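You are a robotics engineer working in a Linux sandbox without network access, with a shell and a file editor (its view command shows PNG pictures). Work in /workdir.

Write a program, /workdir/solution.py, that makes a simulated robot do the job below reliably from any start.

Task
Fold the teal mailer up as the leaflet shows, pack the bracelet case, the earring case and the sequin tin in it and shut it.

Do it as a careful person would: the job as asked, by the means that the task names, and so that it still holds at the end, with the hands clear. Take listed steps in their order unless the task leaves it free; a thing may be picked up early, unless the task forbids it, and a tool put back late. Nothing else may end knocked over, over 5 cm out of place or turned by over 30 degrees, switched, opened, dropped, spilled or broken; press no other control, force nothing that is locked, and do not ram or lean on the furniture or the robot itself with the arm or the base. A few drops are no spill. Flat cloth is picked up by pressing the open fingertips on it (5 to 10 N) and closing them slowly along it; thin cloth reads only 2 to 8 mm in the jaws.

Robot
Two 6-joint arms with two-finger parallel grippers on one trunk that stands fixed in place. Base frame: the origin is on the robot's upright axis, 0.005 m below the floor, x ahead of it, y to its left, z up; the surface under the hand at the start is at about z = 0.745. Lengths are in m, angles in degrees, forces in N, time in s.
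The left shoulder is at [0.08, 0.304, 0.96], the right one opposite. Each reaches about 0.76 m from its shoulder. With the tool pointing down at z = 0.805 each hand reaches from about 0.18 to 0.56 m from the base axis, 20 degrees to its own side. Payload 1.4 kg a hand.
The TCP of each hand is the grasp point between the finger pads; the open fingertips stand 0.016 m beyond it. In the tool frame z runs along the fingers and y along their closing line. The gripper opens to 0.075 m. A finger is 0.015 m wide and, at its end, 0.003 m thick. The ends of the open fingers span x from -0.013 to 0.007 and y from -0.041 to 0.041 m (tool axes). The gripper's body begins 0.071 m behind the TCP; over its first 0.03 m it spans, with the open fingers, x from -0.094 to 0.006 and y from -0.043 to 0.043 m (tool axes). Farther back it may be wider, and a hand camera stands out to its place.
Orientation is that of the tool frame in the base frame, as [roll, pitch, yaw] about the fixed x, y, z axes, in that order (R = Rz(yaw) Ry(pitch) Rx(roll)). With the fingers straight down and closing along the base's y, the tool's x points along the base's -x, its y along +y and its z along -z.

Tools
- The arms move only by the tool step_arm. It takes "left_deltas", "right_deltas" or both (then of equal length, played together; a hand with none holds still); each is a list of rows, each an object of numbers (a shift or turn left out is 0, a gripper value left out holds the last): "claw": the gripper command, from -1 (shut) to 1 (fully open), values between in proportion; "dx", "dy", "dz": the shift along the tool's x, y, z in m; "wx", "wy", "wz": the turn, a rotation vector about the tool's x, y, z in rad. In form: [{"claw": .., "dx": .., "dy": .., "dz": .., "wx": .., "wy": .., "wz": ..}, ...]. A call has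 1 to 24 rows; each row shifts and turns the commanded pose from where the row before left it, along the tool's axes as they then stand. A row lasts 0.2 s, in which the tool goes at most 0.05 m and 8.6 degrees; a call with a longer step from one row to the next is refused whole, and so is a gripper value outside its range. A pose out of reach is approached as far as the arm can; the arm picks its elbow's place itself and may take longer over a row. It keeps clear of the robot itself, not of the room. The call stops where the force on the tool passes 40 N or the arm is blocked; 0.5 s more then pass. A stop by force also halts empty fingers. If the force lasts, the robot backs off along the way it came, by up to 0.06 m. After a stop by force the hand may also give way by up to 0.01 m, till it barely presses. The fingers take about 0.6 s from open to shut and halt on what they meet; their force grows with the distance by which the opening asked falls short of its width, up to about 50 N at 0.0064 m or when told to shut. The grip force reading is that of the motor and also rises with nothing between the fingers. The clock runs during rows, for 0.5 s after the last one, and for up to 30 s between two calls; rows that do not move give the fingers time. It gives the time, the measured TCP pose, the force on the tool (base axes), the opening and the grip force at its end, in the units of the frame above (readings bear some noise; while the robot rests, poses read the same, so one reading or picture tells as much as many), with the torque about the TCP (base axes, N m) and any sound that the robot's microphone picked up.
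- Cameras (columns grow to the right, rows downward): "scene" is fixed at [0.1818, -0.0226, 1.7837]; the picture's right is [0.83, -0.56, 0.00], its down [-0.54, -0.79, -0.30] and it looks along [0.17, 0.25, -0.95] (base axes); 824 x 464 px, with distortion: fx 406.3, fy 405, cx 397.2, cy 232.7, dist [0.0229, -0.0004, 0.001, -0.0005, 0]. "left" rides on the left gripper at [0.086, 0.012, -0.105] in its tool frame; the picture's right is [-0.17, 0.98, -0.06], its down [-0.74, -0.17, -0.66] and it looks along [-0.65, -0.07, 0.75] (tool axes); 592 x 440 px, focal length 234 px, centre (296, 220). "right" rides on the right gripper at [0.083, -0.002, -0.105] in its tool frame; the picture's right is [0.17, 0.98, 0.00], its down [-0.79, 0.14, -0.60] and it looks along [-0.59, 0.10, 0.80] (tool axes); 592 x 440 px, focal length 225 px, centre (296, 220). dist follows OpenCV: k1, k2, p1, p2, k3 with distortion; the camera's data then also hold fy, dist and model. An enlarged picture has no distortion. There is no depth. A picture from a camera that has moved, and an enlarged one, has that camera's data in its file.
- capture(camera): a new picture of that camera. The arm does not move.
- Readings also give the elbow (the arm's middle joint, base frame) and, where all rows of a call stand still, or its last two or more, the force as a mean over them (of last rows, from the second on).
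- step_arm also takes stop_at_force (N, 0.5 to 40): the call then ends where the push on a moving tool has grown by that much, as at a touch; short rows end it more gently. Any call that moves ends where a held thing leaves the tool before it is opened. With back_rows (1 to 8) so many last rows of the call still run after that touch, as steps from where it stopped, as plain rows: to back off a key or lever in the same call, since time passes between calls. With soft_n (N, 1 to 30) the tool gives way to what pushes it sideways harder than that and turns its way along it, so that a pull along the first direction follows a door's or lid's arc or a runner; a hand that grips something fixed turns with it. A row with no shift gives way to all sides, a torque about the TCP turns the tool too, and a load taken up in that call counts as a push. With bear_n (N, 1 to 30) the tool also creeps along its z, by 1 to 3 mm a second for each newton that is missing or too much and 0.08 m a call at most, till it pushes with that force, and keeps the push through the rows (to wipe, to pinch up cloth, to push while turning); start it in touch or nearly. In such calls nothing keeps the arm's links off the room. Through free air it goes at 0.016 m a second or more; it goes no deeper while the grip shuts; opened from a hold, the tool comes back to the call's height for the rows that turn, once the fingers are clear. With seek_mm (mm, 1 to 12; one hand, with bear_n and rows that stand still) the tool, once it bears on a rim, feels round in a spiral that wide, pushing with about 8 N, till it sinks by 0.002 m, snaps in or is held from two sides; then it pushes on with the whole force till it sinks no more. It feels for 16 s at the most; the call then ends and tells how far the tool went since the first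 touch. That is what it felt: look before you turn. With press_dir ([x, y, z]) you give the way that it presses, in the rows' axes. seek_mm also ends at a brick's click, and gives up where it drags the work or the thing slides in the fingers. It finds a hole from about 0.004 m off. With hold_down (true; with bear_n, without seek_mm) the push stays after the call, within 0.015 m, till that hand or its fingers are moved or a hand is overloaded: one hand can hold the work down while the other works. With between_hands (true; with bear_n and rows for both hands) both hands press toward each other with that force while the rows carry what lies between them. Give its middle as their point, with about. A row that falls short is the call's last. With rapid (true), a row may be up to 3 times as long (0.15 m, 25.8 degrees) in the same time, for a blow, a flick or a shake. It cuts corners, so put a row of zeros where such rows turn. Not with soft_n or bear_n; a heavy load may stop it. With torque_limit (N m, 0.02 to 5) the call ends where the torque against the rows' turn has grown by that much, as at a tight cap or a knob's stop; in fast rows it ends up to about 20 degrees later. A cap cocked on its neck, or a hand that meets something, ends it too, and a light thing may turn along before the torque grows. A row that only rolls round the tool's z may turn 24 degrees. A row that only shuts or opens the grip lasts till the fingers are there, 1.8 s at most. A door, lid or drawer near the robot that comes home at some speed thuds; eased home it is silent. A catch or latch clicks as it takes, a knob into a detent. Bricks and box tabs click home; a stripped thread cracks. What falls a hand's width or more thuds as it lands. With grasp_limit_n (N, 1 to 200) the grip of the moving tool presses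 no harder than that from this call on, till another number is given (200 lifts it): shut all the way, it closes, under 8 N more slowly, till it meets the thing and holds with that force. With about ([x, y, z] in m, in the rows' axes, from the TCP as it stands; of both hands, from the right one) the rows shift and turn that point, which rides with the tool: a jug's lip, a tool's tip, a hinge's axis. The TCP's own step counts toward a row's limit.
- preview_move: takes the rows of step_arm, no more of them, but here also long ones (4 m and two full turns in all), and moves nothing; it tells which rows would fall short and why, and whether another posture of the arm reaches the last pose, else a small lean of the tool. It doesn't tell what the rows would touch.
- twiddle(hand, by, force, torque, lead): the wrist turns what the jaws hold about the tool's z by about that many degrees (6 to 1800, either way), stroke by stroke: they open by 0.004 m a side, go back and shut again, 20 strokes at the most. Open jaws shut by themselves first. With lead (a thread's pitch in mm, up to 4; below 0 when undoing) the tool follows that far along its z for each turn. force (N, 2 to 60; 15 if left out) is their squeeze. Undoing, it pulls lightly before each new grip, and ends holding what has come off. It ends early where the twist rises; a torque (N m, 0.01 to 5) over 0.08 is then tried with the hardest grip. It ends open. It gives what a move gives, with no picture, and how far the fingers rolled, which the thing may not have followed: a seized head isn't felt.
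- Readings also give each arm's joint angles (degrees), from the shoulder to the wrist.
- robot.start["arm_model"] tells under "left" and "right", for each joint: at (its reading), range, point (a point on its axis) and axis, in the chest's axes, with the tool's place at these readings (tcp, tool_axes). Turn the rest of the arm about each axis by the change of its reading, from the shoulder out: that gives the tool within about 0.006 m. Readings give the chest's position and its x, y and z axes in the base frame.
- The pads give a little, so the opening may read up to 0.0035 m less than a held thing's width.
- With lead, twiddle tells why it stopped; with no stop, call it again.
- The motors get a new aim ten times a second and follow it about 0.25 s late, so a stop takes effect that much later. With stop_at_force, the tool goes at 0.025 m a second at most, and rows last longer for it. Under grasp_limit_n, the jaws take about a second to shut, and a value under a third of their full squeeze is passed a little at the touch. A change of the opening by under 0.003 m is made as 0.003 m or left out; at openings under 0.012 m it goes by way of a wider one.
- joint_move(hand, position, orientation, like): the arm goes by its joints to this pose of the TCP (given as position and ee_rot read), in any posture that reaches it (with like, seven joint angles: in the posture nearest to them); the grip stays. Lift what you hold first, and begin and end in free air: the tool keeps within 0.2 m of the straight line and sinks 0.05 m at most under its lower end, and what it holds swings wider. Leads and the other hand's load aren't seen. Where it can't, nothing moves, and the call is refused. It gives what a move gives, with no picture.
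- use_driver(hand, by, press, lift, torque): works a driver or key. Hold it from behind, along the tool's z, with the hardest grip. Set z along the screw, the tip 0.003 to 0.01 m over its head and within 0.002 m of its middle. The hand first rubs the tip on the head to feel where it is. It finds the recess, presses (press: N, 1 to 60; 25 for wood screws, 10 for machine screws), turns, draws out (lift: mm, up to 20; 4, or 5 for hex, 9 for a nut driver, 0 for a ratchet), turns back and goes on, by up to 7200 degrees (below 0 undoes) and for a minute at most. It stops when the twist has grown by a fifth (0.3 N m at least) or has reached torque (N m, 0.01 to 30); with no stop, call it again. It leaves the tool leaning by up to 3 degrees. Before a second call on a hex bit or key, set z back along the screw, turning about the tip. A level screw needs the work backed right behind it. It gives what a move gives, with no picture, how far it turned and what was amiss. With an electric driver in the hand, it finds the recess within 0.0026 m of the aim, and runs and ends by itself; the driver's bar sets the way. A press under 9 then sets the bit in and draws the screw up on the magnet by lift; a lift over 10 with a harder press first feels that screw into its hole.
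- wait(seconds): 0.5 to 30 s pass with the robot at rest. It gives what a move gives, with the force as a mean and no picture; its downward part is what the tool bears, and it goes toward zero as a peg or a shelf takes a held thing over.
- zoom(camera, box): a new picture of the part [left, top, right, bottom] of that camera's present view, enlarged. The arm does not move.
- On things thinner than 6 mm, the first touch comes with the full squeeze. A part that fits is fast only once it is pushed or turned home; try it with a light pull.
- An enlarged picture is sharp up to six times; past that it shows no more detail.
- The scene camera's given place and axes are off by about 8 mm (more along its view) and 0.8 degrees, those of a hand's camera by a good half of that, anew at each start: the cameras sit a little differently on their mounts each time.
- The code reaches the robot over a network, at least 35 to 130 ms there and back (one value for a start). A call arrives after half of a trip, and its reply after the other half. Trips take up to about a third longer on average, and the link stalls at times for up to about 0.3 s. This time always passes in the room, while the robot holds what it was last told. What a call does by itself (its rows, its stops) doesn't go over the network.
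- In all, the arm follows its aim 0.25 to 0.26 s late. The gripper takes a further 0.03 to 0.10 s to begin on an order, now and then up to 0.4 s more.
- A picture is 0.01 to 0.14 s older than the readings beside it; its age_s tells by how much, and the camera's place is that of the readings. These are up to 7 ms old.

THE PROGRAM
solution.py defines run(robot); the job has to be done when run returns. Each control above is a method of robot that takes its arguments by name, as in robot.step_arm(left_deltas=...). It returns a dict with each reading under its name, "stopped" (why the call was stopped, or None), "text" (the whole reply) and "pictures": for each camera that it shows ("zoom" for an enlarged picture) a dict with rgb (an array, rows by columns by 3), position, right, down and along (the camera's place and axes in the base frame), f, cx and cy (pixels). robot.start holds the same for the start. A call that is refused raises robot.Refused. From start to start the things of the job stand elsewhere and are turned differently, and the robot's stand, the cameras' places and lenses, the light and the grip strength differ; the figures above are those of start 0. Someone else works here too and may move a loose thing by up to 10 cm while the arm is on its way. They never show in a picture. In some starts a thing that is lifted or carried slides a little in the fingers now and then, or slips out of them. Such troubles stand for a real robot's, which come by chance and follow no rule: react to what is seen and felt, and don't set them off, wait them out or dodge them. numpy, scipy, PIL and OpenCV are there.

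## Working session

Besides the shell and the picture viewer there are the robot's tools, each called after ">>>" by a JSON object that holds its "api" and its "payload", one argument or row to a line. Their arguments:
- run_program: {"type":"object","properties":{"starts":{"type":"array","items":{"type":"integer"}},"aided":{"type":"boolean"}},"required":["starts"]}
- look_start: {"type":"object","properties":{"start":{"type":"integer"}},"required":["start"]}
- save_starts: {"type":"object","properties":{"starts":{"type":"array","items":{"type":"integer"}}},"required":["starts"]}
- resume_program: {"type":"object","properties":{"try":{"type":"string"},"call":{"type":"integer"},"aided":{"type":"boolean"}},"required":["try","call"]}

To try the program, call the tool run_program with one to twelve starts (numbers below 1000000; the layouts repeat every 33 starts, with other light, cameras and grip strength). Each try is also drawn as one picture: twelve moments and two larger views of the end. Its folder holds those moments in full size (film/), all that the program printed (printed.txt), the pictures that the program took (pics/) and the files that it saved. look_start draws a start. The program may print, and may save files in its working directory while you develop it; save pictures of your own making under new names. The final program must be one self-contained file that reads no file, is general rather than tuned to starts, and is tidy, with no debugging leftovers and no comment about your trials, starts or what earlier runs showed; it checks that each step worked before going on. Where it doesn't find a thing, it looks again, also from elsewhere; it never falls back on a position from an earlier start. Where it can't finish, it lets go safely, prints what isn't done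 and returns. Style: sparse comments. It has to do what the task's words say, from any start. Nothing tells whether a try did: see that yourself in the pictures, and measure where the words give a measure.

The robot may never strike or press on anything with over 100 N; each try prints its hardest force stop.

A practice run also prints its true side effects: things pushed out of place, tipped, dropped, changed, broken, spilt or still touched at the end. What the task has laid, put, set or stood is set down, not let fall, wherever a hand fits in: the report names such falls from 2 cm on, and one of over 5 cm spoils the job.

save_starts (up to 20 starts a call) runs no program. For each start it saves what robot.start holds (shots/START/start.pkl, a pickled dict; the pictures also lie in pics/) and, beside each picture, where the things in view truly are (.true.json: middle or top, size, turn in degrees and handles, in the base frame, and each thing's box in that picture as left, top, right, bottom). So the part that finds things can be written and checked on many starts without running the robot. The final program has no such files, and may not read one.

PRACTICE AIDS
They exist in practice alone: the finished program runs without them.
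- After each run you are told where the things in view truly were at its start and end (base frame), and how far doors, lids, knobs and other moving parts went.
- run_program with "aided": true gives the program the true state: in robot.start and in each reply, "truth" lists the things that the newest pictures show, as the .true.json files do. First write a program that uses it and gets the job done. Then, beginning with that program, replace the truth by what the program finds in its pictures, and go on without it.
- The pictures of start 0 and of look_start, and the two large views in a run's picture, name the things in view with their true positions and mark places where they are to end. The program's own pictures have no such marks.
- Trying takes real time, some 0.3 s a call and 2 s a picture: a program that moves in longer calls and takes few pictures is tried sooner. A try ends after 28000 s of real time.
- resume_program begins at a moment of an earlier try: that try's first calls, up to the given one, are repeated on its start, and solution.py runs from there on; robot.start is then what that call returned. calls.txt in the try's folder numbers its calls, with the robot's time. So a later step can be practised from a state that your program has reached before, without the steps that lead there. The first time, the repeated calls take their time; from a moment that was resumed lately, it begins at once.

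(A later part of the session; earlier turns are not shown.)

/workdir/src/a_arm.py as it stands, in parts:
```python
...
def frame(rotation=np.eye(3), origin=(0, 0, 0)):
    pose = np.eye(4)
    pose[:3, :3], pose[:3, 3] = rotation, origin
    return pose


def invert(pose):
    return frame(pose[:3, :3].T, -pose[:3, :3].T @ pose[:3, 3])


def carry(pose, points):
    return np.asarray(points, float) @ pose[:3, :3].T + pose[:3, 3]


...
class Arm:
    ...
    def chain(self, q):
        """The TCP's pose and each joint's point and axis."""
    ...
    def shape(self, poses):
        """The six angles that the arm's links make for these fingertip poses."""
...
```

```bash
cd /workdir && cat src/a_arm.py
```

```text
"""Fold a roll-end mailer, pack three things in it and shut it."""
from contextlib import suppress

import cv2
import numpy as np
from scipy.optimize import least_squares
from scipy.spatial.transform import Rotation

MM = 0.001
HANDS = ("left", "right")
JOINTS = [0, 1, 3, 4, 5, 6]
TIP = np.array([-0.001, 0.0, 0.016])
OPENING = 0.075
WRIST = np.array([-0.043, 0.0, -0.182])
WRIST_LINK = 0.074
HAND_BALLS = MM * np.array([[-4, 36, -20, 40], [-4, -36, -20, 40], [-7, 48, -72, 44], [-7, -48, -72, 44],
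                            [-80, 49, -79, 43], [-80, -49, -79, 43], [-52, 0, -135, 61], [-44, 0, -217, 55],
                            [89, 5, -137, 38]])
PLAY = np.radians([0.28, 0.7, 0.65, 0.5, 0.48, 0.4])
STIFFNESS = np.array([80.0, 80.0, 85.0, 14.0, 11.0, 11.0])
LEAD = np.radians([6, 6, 6, 14, 14, 8])
X, Y, Z = np.eye(3)


class Trouble(Exception):
    """A step did not work."""


class OutOfReach(Trouble):
    """A planned pose has no free posture."""


# ---------------------------------------------------------------- geometry

def unit(v):
    v = np.asarray(v, float)
    return v / np.maximum(np.linalg.norm(v, axis=-1, keepdims=True), 1e-12)


def spin(vector):
    return cv2.Rodrigues(np.asarray(vector, float))[0]


def turn(axis, degrees):
    return spin(unit(axis) * np.radians(degrees))


def rotvec(matrix):
    return Rotation.from_matrix(matrix).as_rotvec()


def frame(rotation=np.eye(3), origin=(0, 0, 0)):
    pose = np.eye(4)
    pose[:3, :3], pose[:3, 3] = rotation, origin
    return pose


def invert(pose):
    return frame(pose[:3, :3].T, -pose[:3, :3].T @ pose[:3, 3])


def carry(pose, points):
    return np.asarray(points, float) @ pose[:3, :3].T + pose[:3, 3]


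def about(point, rotation):
    return frame(rotation, point - rotation @ point)


def blend(a, b, share):
    step = rotvec(a[:3, :3].T @ b[:3, :3]) * share
    return frame(a[:3, :3] @ spin(step), a[:3, 3] + (b[:3, 3] - a[:3, 3]) * share)


def apart(a, b):
    """Distance in metres and angle in degrees between two poses."""
    angle = np.linalg.norm(rotvec(a[:3, :3].T @ b[:3, :3]))
    return np.linalg.norm(a[:3, 3] - b[:3, 3]), np.degrees(angle)


def heading(vector):
    return np.degrees(np.arctan2(vector[1], vector[0]))


def wrap(degrees):
    return (degrees + 180) % 360 - 180


def attitude(camera_side, lean_x=0.0, lean_y=0.0):
    """Fingers down, camera toward that heading, wrist leaning toward x and y."""
    lean = spin(np.radians([-lean_y, lean_x, 0.0]))
    return lean @ turn(Z, camera_side) @ turn(X, 180)


# --------------------------------------------------------------------- arm

class Arm:
    """Kinematics of one arm, as read from its motors and as it truly stands."""

    def __init__(self, name, start):
        model = start["arm_model"][name]
        chest = np.array(start["chest position"])
        self.name = name
        self.home = np.radians(model["at"])[JOINTS]
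        self.limits = np.radians(model["range"])[JOINTS] + np.radians([3, -3])
        self.limits[2, 0] = np.radians(14)
        self.points = np.array(model["point"])[JOINTS] + chest
        self.axes = unit(np.array(model["axis"])[JOINTS])
        self.tool = frame(spin(rotvec(np.array(model["tool_axes"]).T)), model["tcp"] + chest)
        self.offset = np.zeros(6)
        self.sag = np.array([0, -0.025, 0, -0.02, 0, 0])
        self.eye = invert(self.reading(start)) @ camera_pose(start["pictures"][name])
        self.eye_fix = np.eye(4)
        self.q = self.home.copy()
        self.goal = self.home.copy()
        self.slack = np.zeros(6)
        self.load = np.zeros(9)
        self.command = self.tool.copy()
        self.gap = OPENING

    def reading(self, reply):
        angles = reply[self.name + "_ee_rot"]
        return frame(Rotation.from_euler("xyz", angles, degrees=True).as_matrix(),
                     reply[self.name + "_position"])

    def chain(self, q):
        """The TCP's pose and each joint's point and axis."""
        rotation, shift = np.eye(3), np.zeros(3)
        points, axes = np.empty((6, 3)), np.empty((6, 3))
        for i, (point, axis) in enumerate(zip(self.points, self.axes)):
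            points[i], axes[i] = rotation @ point + shift, rotation @ axis
            rotation = rotation @ spin(axis * (q[i] - self.home[i]))
            shift = points[i] - rotation @ point
        return frame(rotation, shift) @ self.tool, points, axes

    def bent(self, q):
        _, points, axes = self.chain(q)
        lever = points[5] - points
        return q + self.offset + self.sag * (axes[:, 0] * lever[:, 1] - axes[:, 1] * lever[:, 0])

    def tip(self, q=None):
        """The true pose of the point between the fingertips."""
        return self.chain(self.bent(self.q if q is None else q))[0] @ frame(origin=TIP)

    def camera(self, q=None):
        return self.tip(q) @ frame(origin=-TIP) @ self.eye @ self.eye_fix

    def bearing(self, point):
        return heading(np.asarray(point) - self.points[0])

    def shape(self, poses):
        """The six angles that the arm's links make for these fingertip poses."""
        upper, fore = np.linalg.norm(np.diff(self.points[1:4], axis=0), axis=1)
        reach = poses[..., :3, :3] @ WRIST + poses[..., :3, 3] - self.points[0]
        base = np.arctan2(reach[..., 1], reach[..., 0])
        out = np.stack([np.cos(base), np.sin(base), 0 * base], -1)
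        aside = np.cross(Z, out)
        x, y, z = np.moveaxis(poses[..., :3, :3], -1, 0)
        pitch = np.arctan2((z * out).sum(-1), -z[..., 2])
        shoulder = self.points[1] - self.points[0]
        ahead = (reach * out).sum(-1) - np.hypot(*shoulder[:2]) - WRIST_LINK * np.sin(pitch)
        above = reach[..., 2] - shoulder[2] + WRIST_LINK * np.cos(pitch)
        elbow = np.arccos(np.clip((ahead ** 2 + above ** 2 - upper ** 2 - fore ** 2) / (2 * upper * fore), -1, 1))
        rise = np.arctan2(above, ahead) + np.arctan2(fore * np.sin(elbow), upper + fore * np.cos(elbow))
        return np.stack([base, -rise, elbow, rise - elbow - pitch, np.arcsin(np.clip((z * aside).sum(-1), -1, 1)),
                         np.arctan2((x * aside).sum(-1), (y * aside).sum(-1))], -1)

    def inverse(self, poses):
        return self.home + self.shape(poses) - self.shape(self.tool @ frame(origin=TIP))

    def solve(self, pose):
        """Joint readings at which the fingertips truly have this pose."""
        wanted = self.inverse(pose)
        q = wanted - self.offset
        for _ in range(2):
            if not np.all((self.limits[:, 0] < q) & (q < self.limits[:, 1])):
                raise OutOfReach(f"the {self.name} hand cannot reach {pose[:3, 3].round(3).tolist()}")
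            q = q + wanted - self.inverse(self.tip(q))
        return q

    def ease(self, poses):
        """How far poses stay from the joints' ends (degrees) and from the robot's body (mm)."""
        q = self.inverse(poses) - self.offset
        joints = np.degrees(np.minimum(q - self.limits[:, 0], self.limits[:, 1] - q).min(-1))
        x, y, z = np.moveaxis(poses[..., :3, :3] @ HAND_BALLS[:, :3].T + poses[..., :3, 3:], -2, 0)
        beam = np.stack([x - 0.14, np.abs(z - 0.823) - 0.025, np.abs(y) - 0.42])
        beam = np.linalg.norm(np.maximum(beam, 0), axis=0)
        mount = np.hypot(np.maximum(np.hypot(x - 0.06, np.abs(y) - 0.3) - 0.04, 0), np.maximum(z - 0.97, 0))
        room = np.minimum(np.minimum(beam, mount), np.hypot(x, y)) - HAND_BALLS[:, 3]
        return np.minimum(joints, room.min(-1) / MM - 8)

    def order(self, q, load):
        """The pose to command so that the soft joints settle at q.

        The load is the force to exert, followed by a learnt lead for each joint.
        """
        self.slack = np.clip(self.slack + (q - self.goal) / np.radians(0.12), -1, 1)
        self.goal, self.load = q, load
        now, points, axes = self.chain(q)
        torque = np.cross(axes, carry(now, TIP) - points) @ load[:3]
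        aim = q + PLAY * self.slack + torque / STIFFNESS + load[3:]
        margin = np.radians([2.5, 2.5, 7, 2.5, 2.5, 2.5])
        return self.chain(np.clip(aim, self.limits[:, 0] - margin, self.limits[:, 1] + margin))[0]

    def row(self, pose, gap):
        step = invert(self.command) @ pose
        self.command, self.gap = pose, gap
        row = dict(zip(("dx", "dy", "dz", "wx", "wy", "wz"),
                       map(float, np.r_[step[:3, 3], rotvec(step[:3, :3])])))
        row["claw"] = float(np.clip(2 * gap / OPENING - 1, -1, 1))
        return row


def camera_pose(picture):
    axes = np.c_[picture["right"], picture["down"], picture["along"]]
    return frame(spin(rotvec(axes)), picture["position"])


class Path:
    """Planned rows of one arm, each as joint readings, load and opening."""

    def __init__(self, arm):
        self.arm, self.rows = arm, []
        self.q, self.load, self.gap = arm.goal, arm.load, arm.gap

    @property
    def pose(self):
        return self.arm.tip(self.q)

    def add(self, postures, force=None, gap=None, relax=False):
        load = np.zeros(9) if relax else self.load.copy()
        if force is not None:
            load[:3] = force
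        gap = self.gap if gap is None else gap
        for i, q in enumerate(postures, 1):
            self.rows.append((q, self.load + (load - self.load) * i / len(postures), gap))
        self.q, self.load, self.gap = postures[-1], load, gap
        return self

    def line(self, pose, step=0.02, rows=1, **options):
        begin = self.pose
        distance, angle = apart(begin, pose)
        count = max(rows, int(np.ceil(max(distance / step, angle / 7.5))))
        return self.add([self.arm.solve(blend(begin, pose, i / count)) for i in range(1, count + 1)], **options)

    def shift(self, vector, *spacing, **options):
        return self.line(frame(origin=vector) @ self.pose, *spacing, **options)

    def stay(self, rows=1, **options):
        return self.add([self.q] * rows, **options)

    def swing(self, pose, gap=None):
        """Go by the joints, through free air."""
        end = self.arm.solve(pose)
        marks = [self.arm.tip(q) for q in np.linspace(self.q, end, 7)]
        spans = np.array([apart(a, b) for a, b in zip(marks, marks[1:])]) / [0.036, 6.8]
        count = max(1, int(np.ceil(6 * spans.max())))
        return self.add(list(np.linspace(self.q, end, count + 1)[1:]), gap=gap, relax=True)


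class Body:
    """Both arms, and the calls that move them."""

    def __init__(self, robot):
        self.robot = robot
        self.arms = {name: Arm(name, robot.start) for name in HANDS}
        self.left, self.right = self.arms["left"], self.arms["right"]
        self.reply = robot.start
        self.heard = ""

    def note(self, reply):
        self.reply = reply
        self.heard += reply["text"]
        for name, arm in self.arms.items():
            if name + "_joint angles" in reply:
                arm.q = np.radians(reply[name + "_joint angles"])[JOINTS]

    def settle(self, arm):
        """Make the commanded pose known again: it becomes the present one."""
        pose = arm.chain(arm.q)[0]
        angles = Rotation.from_matrix(pose[:3, :3]).as_euler("xyz", degrees=True)
        with suppress(self.robot.Refused):
            self.note(self.robot.joint_move(hand=arm.name, position=pose[:3, 3].tolist(),
                                            orientation=angles.tolist()))
        arm.command, arm.goal = pose, arm.q.copy()
        arm.slack, arm.load = np.zeros(6), np.zeros(9)

    def play(self, *paths, **options):
        length = max(len(path.rows) for path in paths)
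        lists = {path.arm.name + "_deltas": [] for path in paths}
        for path in paths:
            if len(path.rows) < length:
                path.stay(length - len(path.rows))
        for i in range(length):
            begins = [path.arm.command for path in paths]
            ends = [path.arm.order(*path.rows[i][:2]) for path in paths]
            parts = int((np.array([apart(*pair) for pair in zip(begins, ends)]) / [0.049, 8.5]).max()) + 1
            for path, begin, end in zip(paths, begins, ends):
                for k in range(1, parts + 1):
                    row = path.arm.row(blend(begin, end, k / parts), path.rows[i][2])
                    lists[path.arm.name + "_deltas"].append(row)
        total = len(next(iter(lists.values())))
        for first in range(0, total, 24):
            chunk = {key: rows[first:first + 24] for key, rows in lists.items()}
            self.note(self.robot.step_arm(**chunk, **options))
            if self.reply["stopped"] or "out of reach" in self.reply["text"]:
                raise Trouble(self.reply["stopped"] or "an arm fell short")

    def steer(self, *paths, within=3 * MM, tries=2, **options):
        """Play the paths, then lead each joint by what it lags behind."""
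        arms = [path.arm for path in paths]
        for _ in range(tries):
            self.play(*paths, **options)
            for arm in arms:
                lead = np.clip(arm.load[3:] + 0.8 * (arm.goal - arm.q), -LEAD, LEAD)
                arm.load = np.r_[arm.load[:3], lead]
            miss = max(apart(arm.tip(), arm.tip(arm.goal))[0] for arm in arms)
            if miss < within:
                break
            paths = [Path(arm).stay() for arm in arms]
        return miss
```

```bash
cd /workdir && cat dev/f3.py; cat src/b_model.py; cat dev/x0.py; cat dev/x1.py; cat dev/s_move.py; cat dev/dry.py; cat dev/off.py
```

```text
from off import *
rng=np.random.default_rng(0)
for n in(0,12,22,28):
  st=pickle.load(open(f'/workdir/shots/{n}/start.pkl','rb'))
  for h in HANDS:
    a=Arm(h,st);I=invert(a.tool@frame(origin=TIP));p=carry(I,a.points);ax=a.axes@I[:3,:3].T
    c=p[4]+ax[4]*((p[5]-p[4])@ax[4]);E=[];F=[]
    for k in range(50):
        q=np.radians([rng.uniform(-60,60),rng.uniform(10,80),rng.uniform(25,110),rng.uniform(-30,75),rng.uniform(35,145),rng.uniform(-100,100)])
        E.append(np.degrees(a.inverse(a.chain(q)[0]@frame(origin=TIP))-q));P=a.tip(q);F.append(apart(a.tip(a.solve(P)),P)[0]*1e6)
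    print(c*1e3,np.linalg.norm(c-p[3])*1e3,(a.points[1:4]-a.points[0])@a.axes[1]*1e3,np.abs(E).max(0),max(F))


# ------------------------------------------------------------------ mailer
# Its axes: u to its right, v toward the lid, z up; the origin lies in the middle of the floor's card.

HALF_CARD = 1.3


def mirrored(half):
    return half + [(-u, v) for u, v in reversed(half)]


def cut_panels():
    """Each panel of the blank: its parent, its hinge's place and outward way, and its outline in mm."""
    panels = {
        "floor": (None, 0, X, mirrored([(98.2, -61.5), (98.2, 61.5)])),
        "front": ("floor", 61.5, -Y, mirrored([(4, -114.8), (9, -119.5), (10.3, -124.5), (95.3, -124.5),
                                               (95.3, -61.5)])),
        "back": ("floor", 61.5, Y, mirrored([(95.3, 61.5), (95.3, 124.5)])),
        "lid": ("back", 124.5, Y, mirrored([(87.3, 124.5), (87.3, 243.9)])),
        "tuck": ("lid", 243.9, Y, mirrored([(82.5, 243.9), (82.5, 276), (81.3, 284), (77, 291.5),
                                            (69, 297.7), (59, 300)])),
    }
    ear = [(95.3, 65), (149, 65), (153, 69), (153, 107), (128.5, 120.5), (95.3, 122.5)]
    wing = [(87.3, 127), (96, 128.5), (105, 133), (113, 139), (123, 149.5), (141, 177.5), (141, 218),
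            (87.3, 236.5)]
    for side, sign in (("left", -1), ("right", 1)):
        for name, parent, place, outline in (
                ("front ear", "front", 95.3, [(u, -v) for u, v in reversed(ear)]),
                ("back ear", "back", 95.3, ear),
                ("wing", "lid", 87.3, wing),
                ("outer", "floor", 98.2, [(98.2, -62.8), (161.2, -62.8), (161.2, 62.8), (98.2, 62.8)]),
                ("top", side + " outer", 161.2, [(161.2, -59), (168, -59), (168, 59), (161.2, 59)]),
                ("inner", side + " top", 168, [(168, -58.7), (230, -56), (230, 56), (168, 58.7)])):
            panels[f"{side} {name}"] = (parent, place, sign * X, [(sign * u, v) for u, v in outline][::sign])
    return panels


PANELS = cut_panels()


def fold(angles):
    """The pose of each panel in the mailer's axes, in mm, for these hinge angles."""
    poses = {}
    for name, (parent, place, outward, _) in PANELS.items():
        hinge = about(place * outward, turn(np.cross(outward, Z), angles.get(name, 0.0)))
        poses[name] = poses[parent] @ hinge if parent else np.eye(4)
    return poses
import sys;sys.path.insert(0,'/workdir/dev')
for _f in('a_arm','b_model'):exec(compile(open(f'/workdir/src/{_f}.py').read(),_f,'exec'))
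from devkit import *
import vis
def calibrate(b,M):
    obs=[]
    for a in b.arms.values(): b.settle(a)
    park={h:frame(attitude(180),[.3,s*.3,.97]) for h,s in(('left',1),('right',-1))}
    park['right'][1,3]=-.22;park['left'][1,3]=.42
    b.play(Path(b.right).swing(park['right']))
    for h in HANDS:
        a=b.arms[h];c=carry(M,[0.08 if h=='right' else 0,0,0]);az=a.bearing(c)
        for roll,lx,ly,dr,dz in((-80,-10,0,0,.1),(-30,-30,20,.04,.13),(0,0,0,-.02,.08),(30,-25,-20,.08,.12),(80,-15,0,0,.1)):
            for back in np.arange(0,.3,.02):
                try:p=Path(a).swing(frame(turn(Z,az)@attitude(180+roll,lx,ly),c+turn(Z,az)@[dr-back,0,dz]));break
                except OutOfReach:pass
            b.play(p);pic=b.robot.capture(camera=h)['pictures'][h]
            R,t,n,e,sd,_=vis.fitcam(pic,carry(M,vis.P3+[0,0,.0016]),vis.N3@M[:3,:3].T);obs.append((a,a.q.copy(),frame(R,t),sd,pic))
        b.play(Path(a).swing(park[h]))
    def res(x):
        G=M@frame(turn(Z,np.degrees(x[3])),x[:3])@invert(M);o=[]
        for i,h in enumerate(HANDS):
            y=x[4+i*12:16+i*12];a=b.arms[h];a.offset=y[:6].copy();a.eye_fix=frame(spin(y[9:]),y[6:9])
        for a,q,T,sd,_ in obs:
            T=G@T@invert(a.eye);C=a.camera(q)@invert(a.eye)
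            o.append(np.r_[(C[:3,3]-T[:3,3])*1e3,np.degrees(rotvec(C[:3,:3]@T[:3,:3].T))]/np.r_[np.hypot(sd[:3]*300,.6),np.hypot(sd[3:]*20,.18)])
        return np.r_[np.ravel(o),x/np.r_[[.0005]*3,.003,([.015]*4+[.04]*2+[.003]*3+[.005]*3)*2]]
    r=least_squares(res,np.zeros(28),x_scale=.01,loss='soft_l1');log('cal rms',res(r.x)[:60].reshape(-1,6).std(0),r.x[:4]*1e3)
    for a in b.arms.values():log(a.name,np.degrees(a.offset),a.eye[:3,:3]@a.eye_fix[:3,3]*1e3)
    pickle.dump([(a.name,q,T,sd,pic) for a,q,T,sd,pic in obs],open('calobs.pkl','wb'))
def truepose(rb):
    T=rb.truth;c=np.array(T['teal mailer']['centre'])-[0,0,.001]
    return frame(turn(Z,T['teal mailer']['yaw']),c)
class Dev:
    def __init__(s,robot,ck=None,at=None):
        if ck:
            n,s.b,s.M,s.cam=pickle.load(open('/workdir/runs/'+ck,'rb'));s.b.robot=s.rb=Spy(robot,at or n)
            for a in s.b.arms.values():a.load=getattr(a,'load',np.zeros(9))
            if at and robot.start:
                s.b.note(robot.start)
                for a in s.b.arms.values():s.b.settle(a);a.gap=robot.start[a.name+'_finger_gap']
        else:
            s.rb=Spy(robot);s.b=Body(s.rb);s.M=truepose(s.rb);s.cam=robot.start['pictures']['scene'];T=s.rb.truth
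            s.M[:3,:3]=turn(Z,heading(np.array(T['teal mailer right wall top']['centre'])-T['teal mailer left outer wall']['centre']))
            calibrate(s.b,s.M);s.save('cal')
        s.L,s.R=s.b.left,s.b.right;s.rec=[]
    def save(s,tag):
        s.b.robot=None;s.b.heard='';pickle.dump((s.rb.n,s.b,s.M,s.cam),open(tag+'.pkl','wb'));s.b.robot=s.rb;log('SAVED',tag,s.rb.n)
    def P(s,u,v,z,*att): return s.M@frame(attitude(*att) if np.ndim(att[0])==0 else att[0],np.array([u,v,z])*MM)
    def steer(s,*paths,**k):s.go(*paths,how='steer',**k)
    def go(s,*paths,tag='',how='play',**k):
        try:getattr(s.b,how)(*paths,**k)
        except Trouble as e:
            log('TROUBLE',e)
            for a in s.b.arms.values():s.b.settle(a)
        for p in paths:
            a=p.arm;r=s.b.reply;I=invert(s.M)
            s.rec.append((tag,a.name,a.q,a.goal,a.command,a.load,r[a.name+'_force'],r[a.name+'_wrist_torque']))
            if tag:log(f'#{s.rb.n}',tag,a.name[0],'at%.0f,%.0f,%.0f'%tuple((I@a.tip(a.goal))[:3,3]*1e3),'err%.0f,%.0f,%.0f'%tuple((I@a.tip()-I@a.tip(a.goal))[:3,3]*1e3),'F%.0f,%.0f,%.0f'%tuple(I[:3,:3]@r[a.name+'_force']),"g",round(r[a.name+"_finger_gap"]*1e3,1),r.get(a.name+"_finger_force"))
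    def pic(s,h): return s.rb.capture(camera=h)
    def scene(s,p=(0,30,40),h=.2):
        cam=s.cam;d=carry(s.M,np.array(p)*MM)-cam['position'];z=d@cam['along'];x=d@cam['right']/z*cam['f']+cam['cx'];y=d@cam['down']/z*cam['f']+cam['cy'];h=h/z*cam['f']
        return s.rb.zoom(camera='scene',box=[max(0,int(x-h)),max(0,int(y-h)),min(824,int(x+h)),min(464,int(y+h))])
    def tipzoom(s,a,y=0,h=30):
        pic=s.b.arms[a.name];C=a.eye;d=carry(invert(C),TIP+[0,y,0]);x,y=d[:2]/d[2]*238+[296,220]
        return s.rb.zoom(camera=a.name,box=[int(x-h*1.33),int(y-h),int(x+h*1.33),int(y+h)])
    def track(s):
        t=s.rb.truth.get('teal mailer')
        if t:s.M[:2,3]=t['centre'][:2];s.M[:3,:3]=turn(Z,t['yaw'])
    def nudge(s,a,vec,rows=2,tag='',gap=None,**k):
        v=s.M[:3,:3]@vec*MM/rows
        s.b.note(s.rb.step_arm(**{a.name+'_deltas':[a.row(frame(origin=v)@a.command,a.gap if gap is None else gap) for _ in range(rows)]},**k))
        I=invert(s.M);p=(I@a.tip())[:3,3]*1e3
        if tag:log(f'#{s.rb.n}',tag,a.name[0],'is',p,'F',I[:3,:3]@s.b.reply[a.name+'_force'])
        return p
    def angle(s,n): return s.rb.truth.get('teal mailer '+n,{'now':0})['now']
    def F(s,*f): return s.M[:3,:3]@f
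    def hold(s,a,u,v,att,gap=.06,f=16,tag='hold',z=40):
        s.go(Path(a).swing(s.P(u,v,z,*att),gap=gap).line(s.P(u,v,10,*att),.01).line(s.P(u,v,2,*att),.003).stay(1).stay(4,force=(0,0,-f)),tag=tag)
    def finger(s,u,v,z,att,gap,toward):
        T=s.P(u,v,z,*att);y=T[:3,1]*np.sign(T[:3,1]@s.F(*toward));T[:3,3]+=y*gap/2;return T
from x0 import *
LONG={'front':'front wall','back':'back wall','lid':'lid','tuck':'tuck flap'}
for _s in HANDS:
    for k,v in {'front ear':'front ear','back ear':'back ear','outer':'outer wall','top':'wall top','inner':'inner wall','wing':'lid wing'}.items():LONG[f'{_s} {k}']=f'{_s} {v}'
PARK={'left':frame(attitude(180),[.3,.42,.99]),'right':frame(attitude(180),[.3,-.22,.99])}
sin=lambda a:np.sin(np.radians(a));cos=lambda a:np.cos(np.radians(a))
class Ops(Dev):
    def ang(s,n):return s.angle(LONG[n])
    def see(s,*cams):
        for c in cams or('left',):
            s.scene() if c=='scene' else s.pic(c)
        s.track()
    def drag(s,x,y,yaw,f=11,z=55):
        G=frame(turn(Z,yaw),[x,y,s.M[2,3]]);opts=[]
        for a in(s.L,s.R):
          for u in(-130,130):
            for side in(0,180,-25,25,155,205):
                P=frame(attitude(side),np.r_[u,0,2]*MM)
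                try:m=min(np.min(np.r_[q-a.limits[:,0],a.limits[:,1]-q]) for q in(a.solve(blend(s.M,G,k)@P) for k in(0,.5,1)))
                except OutOfReach:continue
                opts.append((m-.1*(side%180>0),a,u,side,P))
        m,a,u,side,P=max(opts,key=lambda o:o[0]);log('drag',a.name,u,side,round(m,2))
        s.hold(a,u,0,(side,),.074,f,z=z,tag='')
        n=int(max(np.array(apart(s.M@P,G@P))/[.012,5]))+1;W=[blend(s.M,G,i/n)@P for i in range(n+1)];p=Path(a)
        for A,B in zip(W,W[1:]):p.line(B,rows=3 if A is W[0] else 1,force=unit(B[:3,3]-A[:3,3])*f*.6-f*Z)
        s.go(p,tag='drag')
        s.go(Path(a).line(a.tip(),rows=3,force=-f*Z).shift([0,0,.003],rows=3,relax=True).shift([0,0,.08]))
        if not s.rb.start:s.M=G
    def pinch(s,name,along,roll=45,sq=13,f=26,slow=8,inset=None,a=None):
        a=a or s.L;_,place,out,poly=PANELS[name];w=max(np.array(poly)@out[:2])-place;n=-out
        h=place*out+along*np.abs(np.cross(out,Z));th=s.ang(name);w*=cos(th)
        b=inset or min(10,72.5-w)
        def PB(d,z,lean,gap):
            T=s.P(*(h+d*n+z*Z),side,*(lean*n[:2]));y=T[:3,1]*np.sign(T[:3,1]@s.F(*n));T[:3,3]-=y*gap/2;return T
        l0=-2.5;g=(w+b)*MM;opts=[]
        for a in(s.L,s.R):
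            for side in heading(out)+np.array([90,-90]):
                r=-1
                try:
                    m=np.degrees(a.solve(PB(b,50,l0,.075))[2])
                    for r in np.arange(0,roll+5,5):a.solve(PB(b,2,r,g))
                except OutOfReach:pass
                if r>0:opts.append((r+min(m,50),a,side))
        _,a,side=max(opts,key=lambda o:o[0]);log(name,a.name,side)
        s.go(Path(a).swing(PB(b,50,l0,.075),gap=.075).line(PB(b,9,l0,.075),.01))
        s.steer(Path(a).stay(),within=.001,tries=3)
        s.go(Path(a).line(PB(b,2,l0,.075),.003).stay(1).stay(4,force=(0,0,-f)))
        p=Path(a).line(PB(b,2,l0+4,g),rows=slow,gap=w*MM)
        for r in np.arange(l0+10,roll,7):
            try:p.line(PB(b,2,r,g),.03)
            except OutOfReach:r-=7;break
        s.go(p,tag='roll %d'%r,grasp_limit_n=sq);s.pic(a.name)
        s.go(Path(a).line(PB(b,2,r-18,g),rows=3).line(PB(b,2,r-18,.075),rows=2,gap=.075,force=(0,0,-8)))
        s.go(Path(a).line(PB(b,10,0,.075),rows=5,relax=True).shift([0,0,.07]),grasp_limit_n=200);s.see(a.name)
    def margin(s,a,P):return float(a.ease(P))
    def move(s,x,y,yaw,a=None):
        a=a or s.L;G=frame(turn(Z,yaw),[x,y,s.M[2,3]]);th=s.ang('front');opts=[];r=41 if th<50 else 36
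        def A(u,t,slope,side,lx,dz=0):return frame(turn(X,90-slope)@attitude(side,lx,0),np.array([u,-61.5-r*cos(t),r*sin(t)+dz])*MM)
        for u in(-40,40):
          for side in(0,180):
            for lx in(0,-12,12,-24,24):
              for s1 in((62,75) if th<50 else(th,th+10)):
                s0=max(62,th);m=min(s.margin(a,blend(s.M,G,k)@A(u,t,t,side,lx)) for k,t in((0,s0),(.5,s1),(1,s1)))
                opts.append((min(m,15)-abs(lx)*.2-(s1-s0)*.2,u,side,lx,s0,s1))
        m,u,side,lx,s0,s1=max(opts);log('move',max(opts))
        P=s.M@A(u,th,s0,side,lx,1.5);c=s.F(0,sin(s0),cos(s0));g0=(63-r)*sin(s0-th)*MM;P[:3,3]-=c*g0/2
        s.go(Path(a).swing(P@frame(origin=(0,0,-.06)),gap=.032).line(P@frame(origin=(0,0,-.025)),.012));s.steer(Path(a).stay(),within=.0015)
        s.go(Path(a).line(P,.007),tag='around');s.pic(a.name)
        s.go(Path(a).stay(1,gap=g0+.002).line(s.M@A(u,s0,s0,side,lx),rows=5,gap=0).stay(3),tag='grip',grasp_limit_n=30);s.see(a.name)
        K=invert(s.M)@a.tip();K=frame(turn(X,s0-s1),(0,0,.002))@K if s0==s1 else frame(origin=(0,0,.002))@about(-.0615*Y,turn(X,s0-s1))@K
        n=int(max(np.array(apart(s.M@K,G@K))/[.012,4]))+1;p=Path(a)
        for i in range(1,n+1):p.line(blend(s.M,G,i/n)@K)
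        s.steer(p,tag='carried');s.pic(a.name)
        if not s.rb.start:s.M=G
        s.track();back=max(th,(s1-11)*.57)
        p=Path(a).stay(1,gap=.032).line(s.M@about(-.0615*Y,turn(X,(s1-back)*.3))@K,rows=3,relax=True)
        s.go(p.line(p.pose@frame(origin=(0,0,-.07))),grasp_limit_n=200);s.see(a.name)
    def back(s,top=142,U=-30):
        L,R=s.L,s.R;t0=s.ang('tuck');lx=-15
        def chain(b,D,lean=40):
            e=min(b,11+.43*(b-11));q=lambda e:max(e,11+(e-11)/.43)
            Q=fold({'back':b,'lid':q(.8*e),'tuck':t0+.27*e})['tuck'];slope=heading(Q[1:3,1])
            return carry(Q,[U,61.5+D,-4-max(0,15*sin(60-slope))]),slope
        P=lambda p,lean:s.P(*p,turn(X,-lean)@attitude(180,lx,0))
        p0,_=chain(0,223);p0[2]=max(p0[2],3.5)
        s.go(Path(L).swing(P(p0+[0,25,40],40),gap=0))
        s.hold(R,U,-52,(turn(X,48)@attitude(180,-10,0),),0,24,z=70)
        s.go(Path(L).line(P(p0+[0,20,1],40),.01));s.steer(Path(L).stay(),within=.001)
        s.steer(Path(L).line(P(p0,40),.005),tag='hook');s.pic('left')
        for b in(2,4,7,10,14,19,25,32,39,46):
            p,slope=chain(b,221);s.steer(Path(L).line(P(p,40),.012),tries=1,tag='lift %d %d'%(b,slope) if b in(7,19,46) else '')
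            if b in(7,19,46):s.scene((0,100,60),.25)
        s.save('lifted')
        for D,bb,l in((190,52,28),(160,58,24),(130,64,20),(100,70,16),(80,76,14)):
            p=carry(fold({'back':bb,'lid':l})['lid'],[U,61.5+D,-4]);s.steer(Path(L).line(P(p,40),.01),tries=1)
        s.steer(Path(L).stay(),tag='low');s.scene((0,60,60),.25)
        for b in np.linspace(84,top,8):
            p=carry(fold({'back':b})['back'],[U,61.5+64,-4]);s.steer(Path(L).line(P(p,min(40,128-b+(b-84)*.3)),rows=2),tag='push %d'%b)
            if b>115:s.pic('left')
        s.scene((0,60,60),.25)
        for b,k in((125,.5),(105,.5),(85,0),(60,0)):
            p=carry(fold({'back':b})['back'],[U,61.5+64,-4]);L.load=L.load*k;s.go(Path(L).line(P(p,min(40,128-b+(b-84)*.3)),rows=2))
        s.go(Path(L).shift(s.F(0,.05,.06)),Path(R).stay(3,relax=True).shift(s.F(0,-.03,.08)));s.see('scene')
import sys;sys.path.insert(0,'/workdir/dev')
from x1 import *
def run(robot):
    d=Ops(robot,'032_start12/tuck.pkl');L,R,F=d.L,d.R,d.F
    if not robot.start:d.rb.truth={'teal mailer front wall':{'now':25},'teal mailer tuck flap':{'now':17}}
    d.go(Path(L).swing(frame(attitude(180),[.33,.15,.95])));d.see('left','right')
    d.move(.39,.16,5);d.save('moved')
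    d.back();d.save('back')
import sys,os,runpy,numpy as np
os.makedirs('/tmp/dry',exist_ok=True);os.chdir('/tmp/dry');sys.path.insert(0,'/workdir/dev')
import x0
class Fake:
    class Refused(Exception):pass
    start={}
    def __getattr__(s,k):
        def f(**a):
            r={'text':'time_s','stopped':None,'pictures':{}}
            for h in('left','right'):r.update({h+'_force':np.zeros(3),h+'_wrist_torque':np.zeros(3),h+'_finger_gap':0.002})
            return r
        return f
play=x0.Body.play
def p2(s,*p,**k):
    play(s,*p,**k)
    for a in s.arms.values():a.q=a.goal
x0.Body.play=p2
if len(sys.argv)>1:
    def tr(s):s.M[:2,3]=[float(a) for a in sys.argv[1:3]];s.M[:3,:3]=x0.turn(x0.Z,float(sys.argv[3]))
    x0.Dev.track=tr
runpy.run_path('/workdir/solution.py')['run'](Fake());print('dry ok')
# offline helpers
import sys,os;sys.path.insert(0,'/workdir/dev');os.makedirs('/tmp/dry',exist_ok=True);os.chdir('/tmp/dry')
from x0 import *
import clear
st=pickle.load(open('/workdir/shots/12/start.pkl','rb'));ARM={h[0].upper():Arm(h,st) for h in HANDS}
def W(x,y,yaw):return frame(turn(Z,yaw),[x,y,.742])
def T(p,*att):return frame(attitude(*att),p)
def margin(h,M,P):
    a=ARM[h];Q=P.copy();Q[:3,3]*=MM
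    return float(a.ease(M@Q))
def show(frames,draw=None):
    ims=[]
    for i,(hands,ang) in enumerate(frames):
        P=fold(ang);r=clear.report(hands,P,PANELS)
        if r:print(i,r)
        if draw and i in draw:ims.append(clear.draw(hands,P,PANELS))
    if ims:cv2.imwrite('/workdir/dev/a.png',np.vstack(ims))
```

```bash
cd /workdir/dev && cat > f3.py <<'EOF'
from off import *
rng=np.random.default_rng(0)
a=ARM['L']
print(np.degrees(a.home),np.degrees(a.limits));print(a.points,a.axes)
s0=a.shape(a.chain(a.home)[0]@frame(origin=TIP));print(np.degrees(s0))
for i in range(6):
    q=a.home.copy();q[i]+=.01
    print(i,(a.shape(a.chain(q)[0]@frame(origin=TIP))-s0)/.01)
I=invert(a.tool@frame(origin=TIP));print(carry(I,a.points)*1e3,a.axes@I[:3,:3].T)
EOF
python3 f3.py
```

```text
[32.6 18.1 89.3 72.3 89.4 32.3] [[-145.  170.]
 [ -85.  115.]
 [  14.  172.]
 [ -85.   85.]
 [   5.  175.]
 [-115.  115.]]
[[0.1 0.3 0.9]
 [0.1 0.3 1. ]
 [0.1 0.2 1.2]
 [0.4 0.1 1.2]
 [0.4 0.1 1.1]
 [0.4 0.1 1.1]] [[ 0.   0.  -1. ]
 [ 0.5  0.8  0. ]
 [ 0.5  0.8  0. ]
 [ 0.5  0.8  0. ]
 [ 0.8 -0.5  0. ]
 [-0.   0.   1. ]]
[-32.6 -71.9  75.6  -4.   -0.6 -32.3]
0 [-1.  0. -0.  0.  0.  0.]
1 [ 0.  1.  0.  0. -0.  0.]
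2 [-0. -0.  1. -0. -0. -0.]
3 [-0. -0.  0.  1. -0. -0.]
4 [ 0.  0.  0. -0.  1.  0.]
5 [ 0. -0.  0. -0.  0. -1.]
[[ 256.5  191.4   17.5]
 [ 239.7  180.2  -23.3]
 [ 170.4  133.6 -273.7]
 [ -42.5   -0.6 -256.3]
 [ -76.3  -21.  -182.3]
 [ -42.9    0.  -147. ]] [[ 0.   0.   1. ]
 [-0.5  0.8 -0. ]
 [-0.5  0.8 -0. ]
 [-0.5  0.8 -0. ]
 [-0.8 -0.5  0. ]
 [-0.  -0.  -1. ]]
```

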